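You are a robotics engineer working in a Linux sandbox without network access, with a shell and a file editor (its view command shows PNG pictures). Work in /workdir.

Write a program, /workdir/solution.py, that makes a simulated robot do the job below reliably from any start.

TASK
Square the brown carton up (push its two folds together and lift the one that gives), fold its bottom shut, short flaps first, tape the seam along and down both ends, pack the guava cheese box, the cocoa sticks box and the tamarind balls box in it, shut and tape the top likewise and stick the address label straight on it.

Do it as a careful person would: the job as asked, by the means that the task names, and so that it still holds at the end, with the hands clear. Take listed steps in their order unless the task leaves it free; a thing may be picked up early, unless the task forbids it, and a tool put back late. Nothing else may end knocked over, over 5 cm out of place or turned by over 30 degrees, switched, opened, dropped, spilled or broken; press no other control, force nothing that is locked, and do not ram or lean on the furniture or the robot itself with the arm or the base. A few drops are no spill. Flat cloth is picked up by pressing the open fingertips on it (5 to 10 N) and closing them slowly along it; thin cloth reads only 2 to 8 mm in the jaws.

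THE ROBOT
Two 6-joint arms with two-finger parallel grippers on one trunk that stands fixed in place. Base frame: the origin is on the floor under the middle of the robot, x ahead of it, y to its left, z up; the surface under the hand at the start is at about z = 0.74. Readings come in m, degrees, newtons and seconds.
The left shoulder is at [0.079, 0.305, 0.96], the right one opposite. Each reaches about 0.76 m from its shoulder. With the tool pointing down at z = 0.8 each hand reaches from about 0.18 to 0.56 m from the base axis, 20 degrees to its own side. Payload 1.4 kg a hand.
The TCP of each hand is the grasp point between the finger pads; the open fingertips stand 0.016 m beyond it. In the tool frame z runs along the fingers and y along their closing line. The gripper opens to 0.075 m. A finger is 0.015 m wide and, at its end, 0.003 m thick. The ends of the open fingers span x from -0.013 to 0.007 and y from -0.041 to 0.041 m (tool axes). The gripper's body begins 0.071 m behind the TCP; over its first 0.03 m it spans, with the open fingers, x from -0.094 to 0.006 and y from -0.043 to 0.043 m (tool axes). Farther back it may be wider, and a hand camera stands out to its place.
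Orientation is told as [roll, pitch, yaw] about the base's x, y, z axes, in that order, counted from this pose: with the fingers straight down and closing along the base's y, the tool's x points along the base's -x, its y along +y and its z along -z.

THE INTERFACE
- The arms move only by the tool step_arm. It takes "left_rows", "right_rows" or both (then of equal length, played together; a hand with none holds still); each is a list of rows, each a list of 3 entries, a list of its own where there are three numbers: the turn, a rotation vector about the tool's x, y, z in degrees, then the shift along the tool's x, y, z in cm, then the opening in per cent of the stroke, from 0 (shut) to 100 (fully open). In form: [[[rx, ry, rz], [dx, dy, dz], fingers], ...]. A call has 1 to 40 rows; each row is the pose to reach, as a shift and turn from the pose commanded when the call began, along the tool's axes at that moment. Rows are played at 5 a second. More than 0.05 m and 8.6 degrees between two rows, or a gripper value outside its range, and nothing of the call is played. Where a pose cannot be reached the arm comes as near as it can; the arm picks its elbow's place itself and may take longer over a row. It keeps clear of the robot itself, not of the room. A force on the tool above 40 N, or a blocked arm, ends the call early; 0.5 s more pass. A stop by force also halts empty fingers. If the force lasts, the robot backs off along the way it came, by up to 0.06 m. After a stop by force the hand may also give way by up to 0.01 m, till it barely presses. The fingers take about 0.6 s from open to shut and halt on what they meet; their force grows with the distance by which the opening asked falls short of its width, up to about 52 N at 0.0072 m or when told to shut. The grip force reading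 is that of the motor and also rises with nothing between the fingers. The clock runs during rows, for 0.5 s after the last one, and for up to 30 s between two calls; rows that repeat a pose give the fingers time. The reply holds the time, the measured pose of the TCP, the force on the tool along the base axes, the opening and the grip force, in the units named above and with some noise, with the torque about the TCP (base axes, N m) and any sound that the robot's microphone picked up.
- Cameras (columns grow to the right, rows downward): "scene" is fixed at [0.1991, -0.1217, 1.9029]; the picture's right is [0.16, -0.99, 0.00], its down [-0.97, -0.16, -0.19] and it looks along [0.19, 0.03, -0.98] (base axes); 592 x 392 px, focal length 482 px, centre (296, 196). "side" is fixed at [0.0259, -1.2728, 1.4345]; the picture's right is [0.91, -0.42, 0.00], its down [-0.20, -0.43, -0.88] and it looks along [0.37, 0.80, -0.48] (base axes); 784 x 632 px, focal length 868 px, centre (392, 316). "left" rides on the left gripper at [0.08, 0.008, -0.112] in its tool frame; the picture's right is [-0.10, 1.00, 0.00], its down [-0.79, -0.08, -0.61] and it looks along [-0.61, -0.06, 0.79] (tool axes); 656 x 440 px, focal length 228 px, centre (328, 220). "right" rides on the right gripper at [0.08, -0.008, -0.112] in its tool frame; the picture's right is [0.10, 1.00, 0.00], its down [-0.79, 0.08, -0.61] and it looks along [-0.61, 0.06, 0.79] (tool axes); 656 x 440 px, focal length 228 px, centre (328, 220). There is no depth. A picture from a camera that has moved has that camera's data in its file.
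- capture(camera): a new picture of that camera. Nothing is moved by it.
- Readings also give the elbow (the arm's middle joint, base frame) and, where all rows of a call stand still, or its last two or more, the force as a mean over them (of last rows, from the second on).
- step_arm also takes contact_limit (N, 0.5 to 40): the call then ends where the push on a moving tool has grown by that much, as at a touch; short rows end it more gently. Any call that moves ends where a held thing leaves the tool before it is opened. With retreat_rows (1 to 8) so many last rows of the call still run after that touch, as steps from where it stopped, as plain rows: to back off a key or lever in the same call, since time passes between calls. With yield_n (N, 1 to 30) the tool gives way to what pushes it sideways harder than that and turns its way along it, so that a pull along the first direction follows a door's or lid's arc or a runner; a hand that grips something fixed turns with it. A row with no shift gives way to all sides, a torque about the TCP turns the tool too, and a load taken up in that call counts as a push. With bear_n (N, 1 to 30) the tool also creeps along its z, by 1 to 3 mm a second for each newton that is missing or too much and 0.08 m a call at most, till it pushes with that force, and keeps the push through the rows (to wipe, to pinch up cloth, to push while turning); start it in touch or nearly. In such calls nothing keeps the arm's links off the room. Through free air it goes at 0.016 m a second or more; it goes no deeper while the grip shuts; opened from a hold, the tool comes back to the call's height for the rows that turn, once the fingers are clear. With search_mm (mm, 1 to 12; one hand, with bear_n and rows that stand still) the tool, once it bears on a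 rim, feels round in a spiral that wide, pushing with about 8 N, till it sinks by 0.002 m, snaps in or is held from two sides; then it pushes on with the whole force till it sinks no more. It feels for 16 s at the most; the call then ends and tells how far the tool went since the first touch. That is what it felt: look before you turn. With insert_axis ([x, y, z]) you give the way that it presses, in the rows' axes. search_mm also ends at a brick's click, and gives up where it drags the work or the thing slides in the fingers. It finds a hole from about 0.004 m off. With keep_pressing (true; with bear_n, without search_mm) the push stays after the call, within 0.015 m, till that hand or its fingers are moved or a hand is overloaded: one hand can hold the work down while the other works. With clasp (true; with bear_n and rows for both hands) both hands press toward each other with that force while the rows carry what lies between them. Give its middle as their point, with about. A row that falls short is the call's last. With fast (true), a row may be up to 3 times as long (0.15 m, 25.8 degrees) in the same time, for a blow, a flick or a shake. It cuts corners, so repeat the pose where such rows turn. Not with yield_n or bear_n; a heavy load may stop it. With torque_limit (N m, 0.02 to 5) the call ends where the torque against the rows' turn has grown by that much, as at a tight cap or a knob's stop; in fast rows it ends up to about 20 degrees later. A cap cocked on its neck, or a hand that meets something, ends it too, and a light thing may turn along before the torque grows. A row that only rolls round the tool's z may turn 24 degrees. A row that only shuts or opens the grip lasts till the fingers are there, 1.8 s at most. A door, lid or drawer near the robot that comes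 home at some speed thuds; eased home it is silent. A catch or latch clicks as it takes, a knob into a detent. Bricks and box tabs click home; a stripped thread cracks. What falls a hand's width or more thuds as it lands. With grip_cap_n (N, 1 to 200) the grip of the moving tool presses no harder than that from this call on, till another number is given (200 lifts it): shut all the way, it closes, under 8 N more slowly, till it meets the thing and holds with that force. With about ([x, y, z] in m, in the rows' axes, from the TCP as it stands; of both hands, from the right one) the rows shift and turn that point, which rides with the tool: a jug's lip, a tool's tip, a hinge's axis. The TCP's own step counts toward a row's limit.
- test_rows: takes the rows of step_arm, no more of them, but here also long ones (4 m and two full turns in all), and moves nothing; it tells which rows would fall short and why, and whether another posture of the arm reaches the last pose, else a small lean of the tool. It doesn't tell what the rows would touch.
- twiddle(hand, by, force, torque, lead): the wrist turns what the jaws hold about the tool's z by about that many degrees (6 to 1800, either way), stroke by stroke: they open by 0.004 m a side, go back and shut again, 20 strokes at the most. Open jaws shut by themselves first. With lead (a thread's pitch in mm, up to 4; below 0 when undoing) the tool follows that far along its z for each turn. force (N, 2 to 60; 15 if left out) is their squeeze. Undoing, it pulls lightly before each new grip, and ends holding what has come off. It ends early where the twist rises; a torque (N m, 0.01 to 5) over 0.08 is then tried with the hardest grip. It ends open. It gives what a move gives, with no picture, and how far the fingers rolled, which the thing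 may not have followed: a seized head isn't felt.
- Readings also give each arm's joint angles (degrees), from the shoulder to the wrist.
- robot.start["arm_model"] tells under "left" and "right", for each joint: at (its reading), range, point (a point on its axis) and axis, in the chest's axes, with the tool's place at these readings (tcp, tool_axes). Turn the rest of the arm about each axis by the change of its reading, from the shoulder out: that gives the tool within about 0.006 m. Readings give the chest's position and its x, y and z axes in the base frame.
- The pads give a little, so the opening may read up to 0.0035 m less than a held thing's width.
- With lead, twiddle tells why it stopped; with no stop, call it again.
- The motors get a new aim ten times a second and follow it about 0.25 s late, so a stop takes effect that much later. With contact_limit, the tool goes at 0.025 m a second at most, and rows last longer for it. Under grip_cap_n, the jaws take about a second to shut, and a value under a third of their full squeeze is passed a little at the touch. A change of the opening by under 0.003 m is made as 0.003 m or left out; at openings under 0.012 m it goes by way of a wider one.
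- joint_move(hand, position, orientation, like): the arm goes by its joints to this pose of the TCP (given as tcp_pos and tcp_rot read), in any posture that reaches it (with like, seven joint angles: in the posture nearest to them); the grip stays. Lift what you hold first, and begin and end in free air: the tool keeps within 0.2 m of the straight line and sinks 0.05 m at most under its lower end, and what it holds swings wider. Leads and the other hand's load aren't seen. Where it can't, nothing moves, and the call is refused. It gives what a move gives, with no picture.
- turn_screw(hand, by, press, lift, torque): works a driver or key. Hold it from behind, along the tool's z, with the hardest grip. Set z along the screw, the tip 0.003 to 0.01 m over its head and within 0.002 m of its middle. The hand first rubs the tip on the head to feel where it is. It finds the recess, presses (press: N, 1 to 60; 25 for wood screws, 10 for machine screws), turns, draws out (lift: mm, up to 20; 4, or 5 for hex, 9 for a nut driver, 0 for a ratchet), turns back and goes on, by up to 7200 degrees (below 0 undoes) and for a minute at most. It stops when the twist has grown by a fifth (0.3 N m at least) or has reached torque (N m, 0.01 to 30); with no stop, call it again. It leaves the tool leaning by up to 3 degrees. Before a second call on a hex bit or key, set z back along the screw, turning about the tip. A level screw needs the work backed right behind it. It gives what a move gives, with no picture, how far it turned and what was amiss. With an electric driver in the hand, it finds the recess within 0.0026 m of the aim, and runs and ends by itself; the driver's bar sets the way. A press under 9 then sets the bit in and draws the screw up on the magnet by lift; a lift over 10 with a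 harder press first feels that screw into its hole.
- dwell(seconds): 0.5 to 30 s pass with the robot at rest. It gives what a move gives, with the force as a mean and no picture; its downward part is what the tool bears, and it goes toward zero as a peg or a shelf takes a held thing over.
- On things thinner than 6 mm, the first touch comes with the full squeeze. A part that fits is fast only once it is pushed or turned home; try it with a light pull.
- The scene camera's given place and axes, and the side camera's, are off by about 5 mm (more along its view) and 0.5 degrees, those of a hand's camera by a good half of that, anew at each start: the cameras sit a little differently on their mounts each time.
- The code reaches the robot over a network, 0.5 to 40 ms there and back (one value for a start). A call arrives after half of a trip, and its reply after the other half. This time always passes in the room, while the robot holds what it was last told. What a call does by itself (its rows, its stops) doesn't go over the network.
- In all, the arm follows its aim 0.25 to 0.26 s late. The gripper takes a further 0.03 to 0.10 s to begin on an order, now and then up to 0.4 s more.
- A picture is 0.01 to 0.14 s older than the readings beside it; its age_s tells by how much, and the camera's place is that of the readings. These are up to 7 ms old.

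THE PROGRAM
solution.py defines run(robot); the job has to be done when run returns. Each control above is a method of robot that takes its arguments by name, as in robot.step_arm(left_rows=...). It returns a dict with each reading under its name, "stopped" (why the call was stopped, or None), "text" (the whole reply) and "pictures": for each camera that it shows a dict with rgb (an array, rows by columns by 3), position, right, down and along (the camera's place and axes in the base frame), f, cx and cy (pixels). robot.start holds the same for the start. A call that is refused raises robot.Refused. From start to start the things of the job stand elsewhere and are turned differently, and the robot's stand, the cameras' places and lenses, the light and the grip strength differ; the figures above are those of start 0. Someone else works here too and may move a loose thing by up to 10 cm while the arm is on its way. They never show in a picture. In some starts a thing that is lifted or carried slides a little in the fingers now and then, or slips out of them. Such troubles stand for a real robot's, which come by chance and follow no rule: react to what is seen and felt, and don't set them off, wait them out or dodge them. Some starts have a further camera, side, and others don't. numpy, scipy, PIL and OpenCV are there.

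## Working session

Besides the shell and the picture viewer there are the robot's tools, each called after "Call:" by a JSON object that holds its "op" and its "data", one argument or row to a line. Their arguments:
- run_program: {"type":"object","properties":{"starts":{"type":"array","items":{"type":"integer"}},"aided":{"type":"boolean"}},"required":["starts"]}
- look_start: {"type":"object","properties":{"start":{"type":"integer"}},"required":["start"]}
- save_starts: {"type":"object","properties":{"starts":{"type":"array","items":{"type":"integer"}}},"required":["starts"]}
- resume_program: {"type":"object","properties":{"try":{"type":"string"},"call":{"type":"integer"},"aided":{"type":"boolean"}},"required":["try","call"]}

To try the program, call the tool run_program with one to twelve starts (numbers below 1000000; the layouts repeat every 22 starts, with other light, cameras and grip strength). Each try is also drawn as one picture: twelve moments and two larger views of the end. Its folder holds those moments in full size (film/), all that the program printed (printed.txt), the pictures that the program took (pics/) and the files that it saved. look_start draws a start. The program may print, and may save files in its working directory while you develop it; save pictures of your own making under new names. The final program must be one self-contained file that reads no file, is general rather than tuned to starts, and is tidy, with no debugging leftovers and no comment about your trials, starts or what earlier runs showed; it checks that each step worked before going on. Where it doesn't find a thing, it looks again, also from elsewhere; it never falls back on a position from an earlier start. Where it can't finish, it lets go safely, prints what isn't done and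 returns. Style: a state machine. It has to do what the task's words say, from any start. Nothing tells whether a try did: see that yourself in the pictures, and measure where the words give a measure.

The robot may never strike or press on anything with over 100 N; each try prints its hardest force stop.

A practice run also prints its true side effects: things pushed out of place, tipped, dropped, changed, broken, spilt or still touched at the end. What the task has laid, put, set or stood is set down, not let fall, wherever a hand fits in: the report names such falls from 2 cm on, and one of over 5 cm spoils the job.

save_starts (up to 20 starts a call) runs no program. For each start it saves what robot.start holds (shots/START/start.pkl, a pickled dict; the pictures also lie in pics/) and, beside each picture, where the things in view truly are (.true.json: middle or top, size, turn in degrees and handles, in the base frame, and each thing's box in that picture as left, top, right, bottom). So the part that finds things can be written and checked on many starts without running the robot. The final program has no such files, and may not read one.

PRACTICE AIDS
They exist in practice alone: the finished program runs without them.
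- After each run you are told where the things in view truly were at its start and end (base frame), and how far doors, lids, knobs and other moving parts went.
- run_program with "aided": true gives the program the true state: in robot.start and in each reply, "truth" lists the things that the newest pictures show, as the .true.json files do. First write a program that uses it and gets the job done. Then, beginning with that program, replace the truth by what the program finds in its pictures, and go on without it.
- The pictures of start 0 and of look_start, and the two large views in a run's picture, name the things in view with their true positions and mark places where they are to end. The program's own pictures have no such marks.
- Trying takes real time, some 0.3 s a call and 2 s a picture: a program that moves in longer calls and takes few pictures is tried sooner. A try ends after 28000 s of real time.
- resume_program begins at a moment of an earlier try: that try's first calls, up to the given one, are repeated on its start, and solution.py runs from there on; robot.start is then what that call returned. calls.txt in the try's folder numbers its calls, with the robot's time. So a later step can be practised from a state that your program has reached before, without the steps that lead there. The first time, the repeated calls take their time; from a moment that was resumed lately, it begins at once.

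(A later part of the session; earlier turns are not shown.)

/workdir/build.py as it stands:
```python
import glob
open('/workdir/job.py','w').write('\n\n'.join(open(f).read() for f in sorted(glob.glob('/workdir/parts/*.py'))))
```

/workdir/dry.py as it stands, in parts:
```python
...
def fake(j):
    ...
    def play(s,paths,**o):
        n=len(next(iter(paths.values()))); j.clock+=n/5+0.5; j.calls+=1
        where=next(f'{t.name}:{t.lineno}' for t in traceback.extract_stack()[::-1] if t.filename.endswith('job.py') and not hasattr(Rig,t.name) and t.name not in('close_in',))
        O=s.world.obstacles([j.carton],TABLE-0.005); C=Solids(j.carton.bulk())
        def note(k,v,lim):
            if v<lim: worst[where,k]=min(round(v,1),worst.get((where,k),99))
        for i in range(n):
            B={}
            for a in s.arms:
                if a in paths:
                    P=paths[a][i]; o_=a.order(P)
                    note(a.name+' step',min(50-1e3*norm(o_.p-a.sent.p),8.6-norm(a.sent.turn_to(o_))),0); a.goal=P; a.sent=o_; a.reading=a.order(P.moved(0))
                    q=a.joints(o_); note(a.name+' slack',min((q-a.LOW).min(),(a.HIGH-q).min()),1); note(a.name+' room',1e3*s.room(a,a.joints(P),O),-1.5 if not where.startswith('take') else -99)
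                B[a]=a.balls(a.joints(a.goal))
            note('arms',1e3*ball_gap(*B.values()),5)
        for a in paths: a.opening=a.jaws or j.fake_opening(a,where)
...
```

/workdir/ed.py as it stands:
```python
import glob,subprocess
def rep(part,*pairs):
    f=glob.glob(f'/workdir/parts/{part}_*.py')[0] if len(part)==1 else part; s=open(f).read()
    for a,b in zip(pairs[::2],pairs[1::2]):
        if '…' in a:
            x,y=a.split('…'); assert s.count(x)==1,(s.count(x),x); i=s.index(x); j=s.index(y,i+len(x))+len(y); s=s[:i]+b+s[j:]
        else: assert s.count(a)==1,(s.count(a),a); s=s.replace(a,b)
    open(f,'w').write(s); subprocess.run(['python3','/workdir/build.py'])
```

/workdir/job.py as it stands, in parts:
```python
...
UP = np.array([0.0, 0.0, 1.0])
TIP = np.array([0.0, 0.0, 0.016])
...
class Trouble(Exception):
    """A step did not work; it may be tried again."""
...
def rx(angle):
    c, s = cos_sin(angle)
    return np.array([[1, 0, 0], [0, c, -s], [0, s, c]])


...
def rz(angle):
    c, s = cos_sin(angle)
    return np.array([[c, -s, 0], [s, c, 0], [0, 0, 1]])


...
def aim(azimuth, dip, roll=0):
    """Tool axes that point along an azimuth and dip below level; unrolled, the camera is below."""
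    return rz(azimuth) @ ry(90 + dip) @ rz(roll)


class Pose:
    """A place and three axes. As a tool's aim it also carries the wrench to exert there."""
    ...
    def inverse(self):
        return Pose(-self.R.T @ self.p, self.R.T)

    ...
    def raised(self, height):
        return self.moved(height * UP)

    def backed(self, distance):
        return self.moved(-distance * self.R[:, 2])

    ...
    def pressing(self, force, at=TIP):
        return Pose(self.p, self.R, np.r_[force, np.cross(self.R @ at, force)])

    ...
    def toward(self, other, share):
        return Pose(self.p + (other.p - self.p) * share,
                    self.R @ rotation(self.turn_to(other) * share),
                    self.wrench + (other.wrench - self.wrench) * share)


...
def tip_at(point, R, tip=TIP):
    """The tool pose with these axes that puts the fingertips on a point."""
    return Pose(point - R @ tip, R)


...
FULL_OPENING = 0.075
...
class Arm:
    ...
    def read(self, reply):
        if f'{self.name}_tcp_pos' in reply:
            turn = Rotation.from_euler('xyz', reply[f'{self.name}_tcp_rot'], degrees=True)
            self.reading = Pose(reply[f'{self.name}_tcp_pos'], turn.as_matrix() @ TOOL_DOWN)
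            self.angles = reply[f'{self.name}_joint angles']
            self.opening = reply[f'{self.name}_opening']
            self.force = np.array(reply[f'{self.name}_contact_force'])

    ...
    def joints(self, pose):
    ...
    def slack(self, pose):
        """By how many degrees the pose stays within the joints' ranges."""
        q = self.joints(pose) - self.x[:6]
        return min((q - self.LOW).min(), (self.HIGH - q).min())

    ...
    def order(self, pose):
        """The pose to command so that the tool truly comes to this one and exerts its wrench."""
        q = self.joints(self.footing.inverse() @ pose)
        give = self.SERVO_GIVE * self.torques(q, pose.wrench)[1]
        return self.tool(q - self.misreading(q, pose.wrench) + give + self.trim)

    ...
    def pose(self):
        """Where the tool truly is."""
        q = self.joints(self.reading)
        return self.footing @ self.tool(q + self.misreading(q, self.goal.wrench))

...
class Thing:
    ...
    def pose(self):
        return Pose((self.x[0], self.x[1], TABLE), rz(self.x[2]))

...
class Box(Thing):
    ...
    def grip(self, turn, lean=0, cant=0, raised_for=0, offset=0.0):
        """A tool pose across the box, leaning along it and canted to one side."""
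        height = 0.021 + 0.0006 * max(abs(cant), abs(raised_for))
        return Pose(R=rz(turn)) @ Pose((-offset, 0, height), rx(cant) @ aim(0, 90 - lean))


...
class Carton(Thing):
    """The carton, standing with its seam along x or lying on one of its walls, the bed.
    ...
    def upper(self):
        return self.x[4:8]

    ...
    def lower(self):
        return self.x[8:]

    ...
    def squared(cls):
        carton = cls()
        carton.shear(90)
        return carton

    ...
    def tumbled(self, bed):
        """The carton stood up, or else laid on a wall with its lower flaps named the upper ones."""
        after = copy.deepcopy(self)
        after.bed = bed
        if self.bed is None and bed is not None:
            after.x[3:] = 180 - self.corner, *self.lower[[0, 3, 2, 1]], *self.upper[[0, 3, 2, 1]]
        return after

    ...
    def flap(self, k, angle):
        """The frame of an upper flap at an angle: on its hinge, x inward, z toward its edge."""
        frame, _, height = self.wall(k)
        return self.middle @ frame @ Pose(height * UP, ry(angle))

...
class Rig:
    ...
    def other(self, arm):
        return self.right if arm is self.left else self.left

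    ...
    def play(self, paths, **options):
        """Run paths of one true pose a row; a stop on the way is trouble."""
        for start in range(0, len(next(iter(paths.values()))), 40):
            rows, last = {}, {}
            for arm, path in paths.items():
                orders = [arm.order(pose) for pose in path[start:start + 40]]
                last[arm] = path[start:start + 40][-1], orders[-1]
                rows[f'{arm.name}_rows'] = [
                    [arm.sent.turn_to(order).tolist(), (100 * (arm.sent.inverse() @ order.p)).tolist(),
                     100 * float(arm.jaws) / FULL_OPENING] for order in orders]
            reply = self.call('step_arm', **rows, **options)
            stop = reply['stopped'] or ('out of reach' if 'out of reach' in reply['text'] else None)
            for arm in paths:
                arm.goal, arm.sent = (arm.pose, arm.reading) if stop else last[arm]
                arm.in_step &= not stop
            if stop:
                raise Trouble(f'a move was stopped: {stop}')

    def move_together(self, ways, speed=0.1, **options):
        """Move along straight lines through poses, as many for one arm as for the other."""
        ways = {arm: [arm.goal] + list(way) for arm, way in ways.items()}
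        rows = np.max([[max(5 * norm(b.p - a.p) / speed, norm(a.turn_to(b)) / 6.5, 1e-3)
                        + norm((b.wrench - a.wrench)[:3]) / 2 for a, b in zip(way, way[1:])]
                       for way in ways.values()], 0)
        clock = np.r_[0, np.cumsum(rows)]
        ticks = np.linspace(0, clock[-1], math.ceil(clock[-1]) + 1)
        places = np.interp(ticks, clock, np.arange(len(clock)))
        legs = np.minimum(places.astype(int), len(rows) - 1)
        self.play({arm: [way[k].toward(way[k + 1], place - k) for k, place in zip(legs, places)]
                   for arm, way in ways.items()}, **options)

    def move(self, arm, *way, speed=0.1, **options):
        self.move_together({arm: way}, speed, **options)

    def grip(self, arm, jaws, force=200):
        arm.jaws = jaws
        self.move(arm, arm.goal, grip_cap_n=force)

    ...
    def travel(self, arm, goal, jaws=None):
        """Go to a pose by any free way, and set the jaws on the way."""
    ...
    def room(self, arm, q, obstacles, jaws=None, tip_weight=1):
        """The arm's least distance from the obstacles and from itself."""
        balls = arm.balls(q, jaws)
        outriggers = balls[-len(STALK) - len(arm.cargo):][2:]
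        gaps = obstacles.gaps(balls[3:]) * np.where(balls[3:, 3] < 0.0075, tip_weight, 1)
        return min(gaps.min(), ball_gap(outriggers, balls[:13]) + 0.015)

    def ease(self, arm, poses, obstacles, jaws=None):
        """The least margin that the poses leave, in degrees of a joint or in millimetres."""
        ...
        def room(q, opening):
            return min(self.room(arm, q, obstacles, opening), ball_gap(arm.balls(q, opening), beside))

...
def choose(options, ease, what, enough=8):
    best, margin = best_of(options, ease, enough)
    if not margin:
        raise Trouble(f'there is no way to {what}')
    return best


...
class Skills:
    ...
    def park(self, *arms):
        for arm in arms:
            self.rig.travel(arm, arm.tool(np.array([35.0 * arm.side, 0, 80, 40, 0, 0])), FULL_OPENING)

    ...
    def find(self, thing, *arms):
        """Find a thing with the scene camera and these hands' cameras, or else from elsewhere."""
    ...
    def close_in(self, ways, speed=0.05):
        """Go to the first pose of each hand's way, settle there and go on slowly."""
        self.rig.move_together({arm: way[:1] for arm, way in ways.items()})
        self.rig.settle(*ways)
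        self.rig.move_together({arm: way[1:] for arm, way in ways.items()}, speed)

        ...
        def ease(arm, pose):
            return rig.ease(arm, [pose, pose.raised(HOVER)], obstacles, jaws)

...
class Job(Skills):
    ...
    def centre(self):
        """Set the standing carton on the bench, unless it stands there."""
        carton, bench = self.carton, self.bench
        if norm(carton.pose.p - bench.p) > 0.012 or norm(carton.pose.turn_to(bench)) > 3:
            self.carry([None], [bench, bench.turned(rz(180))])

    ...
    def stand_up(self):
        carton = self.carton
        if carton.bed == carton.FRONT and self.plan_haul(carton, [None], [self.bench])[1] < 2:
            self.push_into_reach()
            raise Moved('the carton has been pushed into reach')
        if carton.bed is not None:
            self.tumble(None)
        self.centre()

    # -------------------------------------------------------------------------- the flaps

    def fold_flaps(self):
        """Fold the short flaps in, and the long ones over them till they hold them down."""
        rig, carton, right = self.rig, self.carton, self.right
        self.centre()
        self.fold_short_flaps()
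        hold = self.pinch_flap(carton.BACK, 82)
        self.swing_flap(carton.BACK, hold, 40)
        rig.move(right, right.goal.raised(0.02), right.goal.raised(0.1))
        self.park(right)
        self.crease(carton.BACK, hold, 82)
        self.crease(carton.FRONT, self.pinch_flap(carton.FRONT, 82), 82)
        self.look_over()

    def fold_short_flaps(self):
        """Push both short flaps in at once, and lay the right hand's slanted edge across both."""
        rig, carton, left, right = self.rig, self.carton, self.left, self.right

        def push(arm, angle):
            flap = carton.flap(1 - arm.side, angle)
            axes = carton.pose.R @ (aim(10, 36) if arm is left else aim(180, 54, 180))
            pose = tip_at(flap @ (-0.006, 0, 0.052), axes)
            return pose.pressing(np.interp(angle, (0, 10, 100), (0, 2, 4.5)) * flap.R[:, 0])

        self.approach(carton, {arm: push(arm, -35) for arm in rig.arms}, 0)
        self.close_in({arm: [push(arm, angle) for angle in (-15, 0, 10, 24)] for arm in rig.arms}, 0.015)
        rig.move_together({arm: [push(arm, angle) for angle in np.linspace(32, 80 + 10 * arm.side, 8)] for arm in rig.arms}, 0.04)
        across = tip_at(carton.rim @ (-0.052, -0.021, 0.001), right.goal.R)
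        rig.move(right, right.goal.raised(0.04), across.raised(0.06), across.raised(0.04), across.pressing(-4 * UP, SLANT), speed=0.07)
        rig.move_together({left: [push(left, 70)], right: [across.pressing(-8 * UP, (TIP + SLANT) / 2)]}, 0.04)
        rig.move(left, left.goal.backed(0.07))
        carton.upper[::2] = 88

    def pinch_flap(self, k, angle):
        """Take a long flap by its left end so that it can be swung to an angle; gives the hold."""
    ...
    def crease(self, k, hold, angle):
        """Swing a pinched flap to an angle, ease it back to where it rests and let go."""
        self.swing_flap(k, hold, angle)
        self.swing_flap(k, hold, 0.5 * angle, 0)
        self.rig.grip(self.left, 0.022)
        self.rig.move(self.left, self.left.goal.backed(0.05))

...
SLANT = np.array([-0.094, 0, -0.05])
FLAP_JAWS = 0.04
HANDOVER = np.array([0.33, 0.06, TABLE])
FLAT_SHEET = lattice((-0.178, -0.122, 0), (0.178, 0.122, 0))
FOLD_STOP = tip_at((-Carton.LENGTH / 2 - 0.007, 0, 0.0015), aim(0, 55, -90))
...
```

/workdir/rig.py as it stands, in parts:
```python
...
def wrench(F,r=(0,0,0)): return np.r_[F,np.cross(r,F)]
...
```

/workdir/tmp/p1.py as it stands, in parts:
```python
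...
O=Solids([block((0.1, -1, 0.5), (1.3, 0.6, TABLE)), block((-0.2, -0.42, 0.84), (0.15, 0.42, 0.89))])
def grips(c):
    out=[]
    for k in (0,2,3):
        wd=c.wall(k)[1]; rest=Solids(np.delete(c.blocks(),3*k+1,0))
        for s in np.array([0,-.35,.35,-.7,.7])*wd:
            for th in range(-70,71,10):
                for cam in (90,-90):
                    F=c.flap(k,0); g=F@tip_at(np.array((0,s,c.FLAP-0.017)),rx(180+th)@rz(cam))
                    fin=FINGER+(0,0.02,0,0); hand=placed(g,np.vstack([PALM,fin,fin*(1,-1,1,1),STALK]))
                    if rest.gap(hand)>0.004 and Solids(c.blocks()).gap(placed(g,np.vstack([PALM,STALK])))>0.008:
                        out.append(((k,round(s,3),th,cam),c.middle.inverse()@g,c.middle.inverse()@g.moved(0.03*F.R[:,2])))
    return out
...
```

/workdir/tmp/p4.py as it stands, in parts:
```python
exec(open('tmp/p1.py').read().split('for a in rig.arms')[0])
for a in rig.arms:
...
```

View /workdir/tmp/a.png

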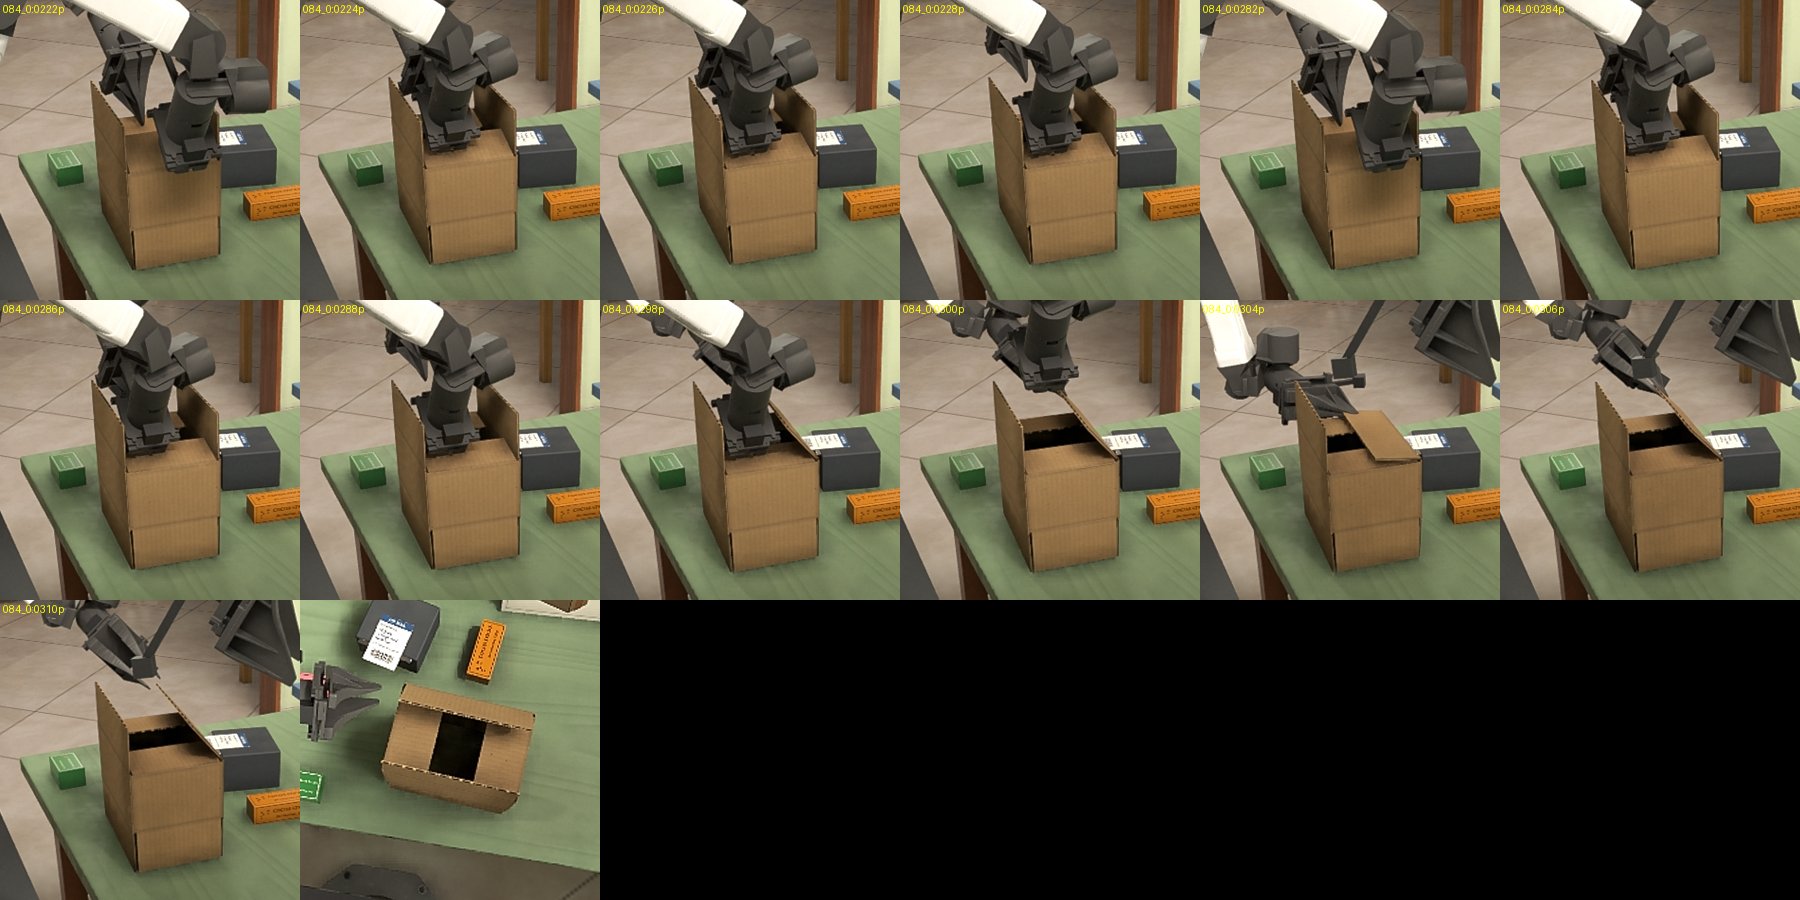

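```bash
cd /workdir && cat > tmp/p7.py <<'E'
exec(open('tmp/p1.py').read().split('def grips')[0])
L,R=rig.arms
for top in (0,1):
  c=Carton.squared().tumbled(None); c.lower[:]=90*top
  for X,Y,yaw in ((0.425,-0.13,-94),(0.425,-0.13,-86),(0.40,-0.17,-90)):
    c.put(Pose((X,Y,TABLE),rz(yaw))); print('top' if top else 'bottom',X,Y,yaw)
    for k in (1,3):
      side=k-2; A=(-110,-60,0,40,60,70,80) if k==1 else (0,40,70,80,90)
      print('  ',k,A,*[f"{dip}:"+','.join(f"{min(L.slack(P),1e3*rig.room(L,L.joints(P),O,0.03)):.0f}" for a in A for P in [c.flap(k,a)@tip_at((0,-0.08*side,0.048),rx(180+side*(90-dip))@rz(90*side))]) for dip in (5,15,25,35)])
E
python3 tmp/p7.py
```

```text
bottom 0.425 -0.13 -94
   1 (-110, -60, 0, 40, 60, 70, 80) 5:-29,7,21,14,11,11,10 15:-39,19,26,12,6,4,1 25:-46,19,34,16,9,-17,-37 35:-49,22,42,10,-26,-39,-54
   3 (0, 40, 70, 80, 90) 5:14,20,19,12,6 15:20,31,23,12,3 25:28,42,26,13,-0 35:22,55,30,14,-2
bottom 0.425 -0.13 -86
   1 (-110, -60, 0, 40, 60, 70, 80) 5:-31,4,33,24,21,20,17 15:-39,16,37,20,14,11,10 25:-46,20,43,20,11,6,2 35:-61,25,50,24,13,-12,-34
   3 (0, 40, 70, 80, 90) 5:23,30,13,7,1 15:27,41,18,8,-2 25:34,52,22,9,-3 35:42,59,28,12,-3
bottom 0.4 -0.17 -90
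   1 (-110, -60, 0, 40, 60, 70, 80) 5:-27,6,34,25,22,22,19 15:-34,17,39,21,15,13,11 25:-53,24,44,21,11,7,3 35:-70,29,51,24,13,-10,-28
   3 (0, 40, 70, 80, 90) 5:24,31,15,9,4 15:28,42,20,10,1 25:35,54,24,11,-1 35:39,62,29,14,-1
top 0.425 -0.13 -94
   1 (-110, -60, 0, 40, 60, 70, 80) 5:-39,-13,21,14,11,11,10 15:-47,-5,26,12,6,4,1 25:-52,4,34,16,9,-10,-30 35:-54,14,42,22,-19,-32,-48
   3 (0, 40, 70, 80, 90) 5:14,20,7,2,-3 15:20,31,10,1,-8 25:28,42,12,-0,-11 35:37,55,15,0,-13
top 0.425 -0.13 -86
   1 (-110, -60, 0, 40, 60, 70, 80) 5:-41,-17,16,19,15,12,8 15:-47,-8,37,20,14,11,10 25:-49,4,43,20,11,6,2 35:-50,16,50,24,13,3,-27
   3 (0, 40, 70, 80, 90) 5:23,18,0,-5,-9 15:27,33,4,-5,-13 25:34,46,7,-5,-15 35:42,53,12,-2,-15
top 0.4 -0.17 -90
   1 (-110, -60, 0, 40, 60, 70, 80) 5:-36,-14,18,21,17,14,10 15:-42,-4,39,21,15,13,11 25:-45,6,44,21,11,7,3 35:-55,8,51,24,13,-2,-20
   3 (0, 40, 70, 80, 90) 5:24,20,3,-2,-6 15:28,35,6,-2,-10 25:35,47,10,-2,-12 35:43,57,15,1,-11
```

```bash
cd /workdir && cat > tmp/e.py <<'E'
import sys; sys.path.insert(0,'/workdir')
from ed import rep
rep('f','''        """Run paths of one true pose a row;''','''        """Run paths of one true pose and one opening a row;''',
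'''                orders = [arm.order(pose) for pose in path[start:start + 40]]
                last[arm] = path[start:start + 40][-1], orders[-1]
''','''                poses, openings = zip(*path[start:start + 40])
                orders = [arm.order(pose) for pose in poses]
                last[arm], arm.jaws = (poses[-1], orders[-1]), openings[-1]
''','100 * float(arm.jaws) / FULL_OPENING] for order in orders]','100 * float(jaws) / FULL_OPENING] for order, jaws in zip(orders, openings)]',
'def move_together(self, ways, speed=0.1, **options):','def move_together(self, ways, speed=0.1, jaws=None, **options):',
'''through poses, as many for one arm as for the other."""''','''through poses, as many for each arm; the jaws may change on the way."""''',
'''        self.play({arm: [way[k].toward(way[k + 1], place - k) for k, place in zip(legs, places)]
                   for arm, way in ways.items()}, **options)''','''        self.play({arm: list(zip([way[k].toward(way[k + 1], place - k) for k, place in zip(legs, places)],
                                 np.linspace(arm.jaws, arm.jaws if jaws is None else jaws, len(ticks))))
                   for arm, way in ways.items()}, **options)''')
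rep('./dry.py','P=paths[a][i];','P,a.jaws=paths[a][i];')
rep('h','''        rig, carton, right = self.rig, self.carton, self.right
        self.centre()…        self.look_over()
''','''        self.centre()
        self.fold_short_flaps()
        self.crease(Carton.BACK)
        self.crease(Carton.FRONT)
        self.look_over()
''','np.linspace(32, 80 + 10 * arm.side, 8)','np.linspace(32, 94 - 4 * arm.side, 8)','aim(180, 54, 180)','aim(180, 52, 180)',
'across = tip_at(carton.rim @ (-0.052, -0.021, 0.001), right.goal.R)','across = tip_at(carton.rim @ (-0.05, -0.021, 0.001), right.goal.R)',
'''across.pressing(-8 * UP, (TIP + SLANT) / 2)]}, 0.04)
        rig.move(left, left.goal.backed(0.07))''','''across.pressing(-9 * UP, (TIP + SLANT) / 2)]}, 0.04)
        rig.move(left, left.goal.backed(0.07))''',
'''    def pinch_flap(self, k, angle):…    def look_over''','''    def crease(self, k):
        """Fold a long flap flat, and let it spring back.

        A push would only slide the carton, so the left hand takes the flap by its end and turns it
        halfway. Then it opens, and the outer finger bears down for the rest.
        """
        rig, carton, left, right = self.rig, self.carton, self.left, self.right
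        obstacles, side = self.world.obstacles(but=[carton]), k - 2

        def hold(dip, angle, roll=None, jaws=carton.CARD):
            axes = carton.flap(k, angle if roll is None else roll).R @ rx(180 + side * (90 - dip)) @ rz(90 * side)
            return tip_at(carton.flap(k, angle) @ (-0.002, -0.08 * side, 0.047), axes, (0.007, side * jaws / 2, 0.016))

        def bearing(angle, *rest):
            pose, (force, lever) = hold(dip, angle, *rest), (np.interp(angle, CREASE[0], row) for row in CREASE[1:])
            return pose.pressing(-force * UP, pose.inverse() @ carton.flap(k, 90) @ (0, -0.07 * side, lever))

        start = carton.upper[k]
        dip = choose((25, 32, 18, 38), lambda dip: rig.ease(left, [hold(dip, a) for a in np.linspace(start, 48, 5)]
                                                            + [hold(dip, 90, 10, FLAP_JAWS)], obstacles, FLAP_JAWS), 'take a flap')
        rig.travel(left, hold(dip, start).backed(0.055), FLAP_JAWS)
        self.find(carton, left)
        self.close_in({left: [hold(dip, start).backed(0.038), hold(dip, start)]})
        rig.grip(left, 0)
        if left.opening < 0.001:
            raise Trouble('the left hand missed the flap')
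        rig.move(left, *map(bearing, np.linspace(start, 38, 8)), speed=0.04)
        if right.goal.wrench.any():
            rig.move(right, right.goal.raised(0.02), right.goal.raised(0.1))
            self.park(right)
        rig.move(left, bearing(48), speed=0.04)
        left.jaws = carton.CARD
        rig.move(left, bearing(52, 48, FLAP_JAWS / 2), bearing(58, 40, FLAP_JAWS), speed=0.02, jaws=FLAP_JAWS)
        rig.move(left, *[bearing(angle, roll, FLAP_JAWS) for angle, roll in np.linspace((64, 32), (91, 10), 4)], speed=0.04)
        rig.move(left, *[hold(dip, angle, 10, FLAP_JAWS) for angle in (70, 50)], hold(dip, 45, 10, FLAP_JAWS).backed(0.06))
        carton.upper[k] = 43

    def look_over''','FLAP_JAWS = 0.04\n','FLAP_JAWS = 0.04\nCREASE = ((0, 10, 48, 90), (0, 1.5, 7.5, 10.5), (0.07, 0.07, 0.037, 0.047))\n')
E
python3 tmp/e.py; python3 dry.py runs/080_start0/st/210.pkl 'fold the bottom shut' | tail -3;  STEP="crease:8" ./R 080_start0 210 'fold the bottom shut' look
```

```text
73s
  fold the bottom shut: cpu 1 sim 73
  look: cpu 0 sim 0
/workdir/runs/080_start0/st/210.pkl
```

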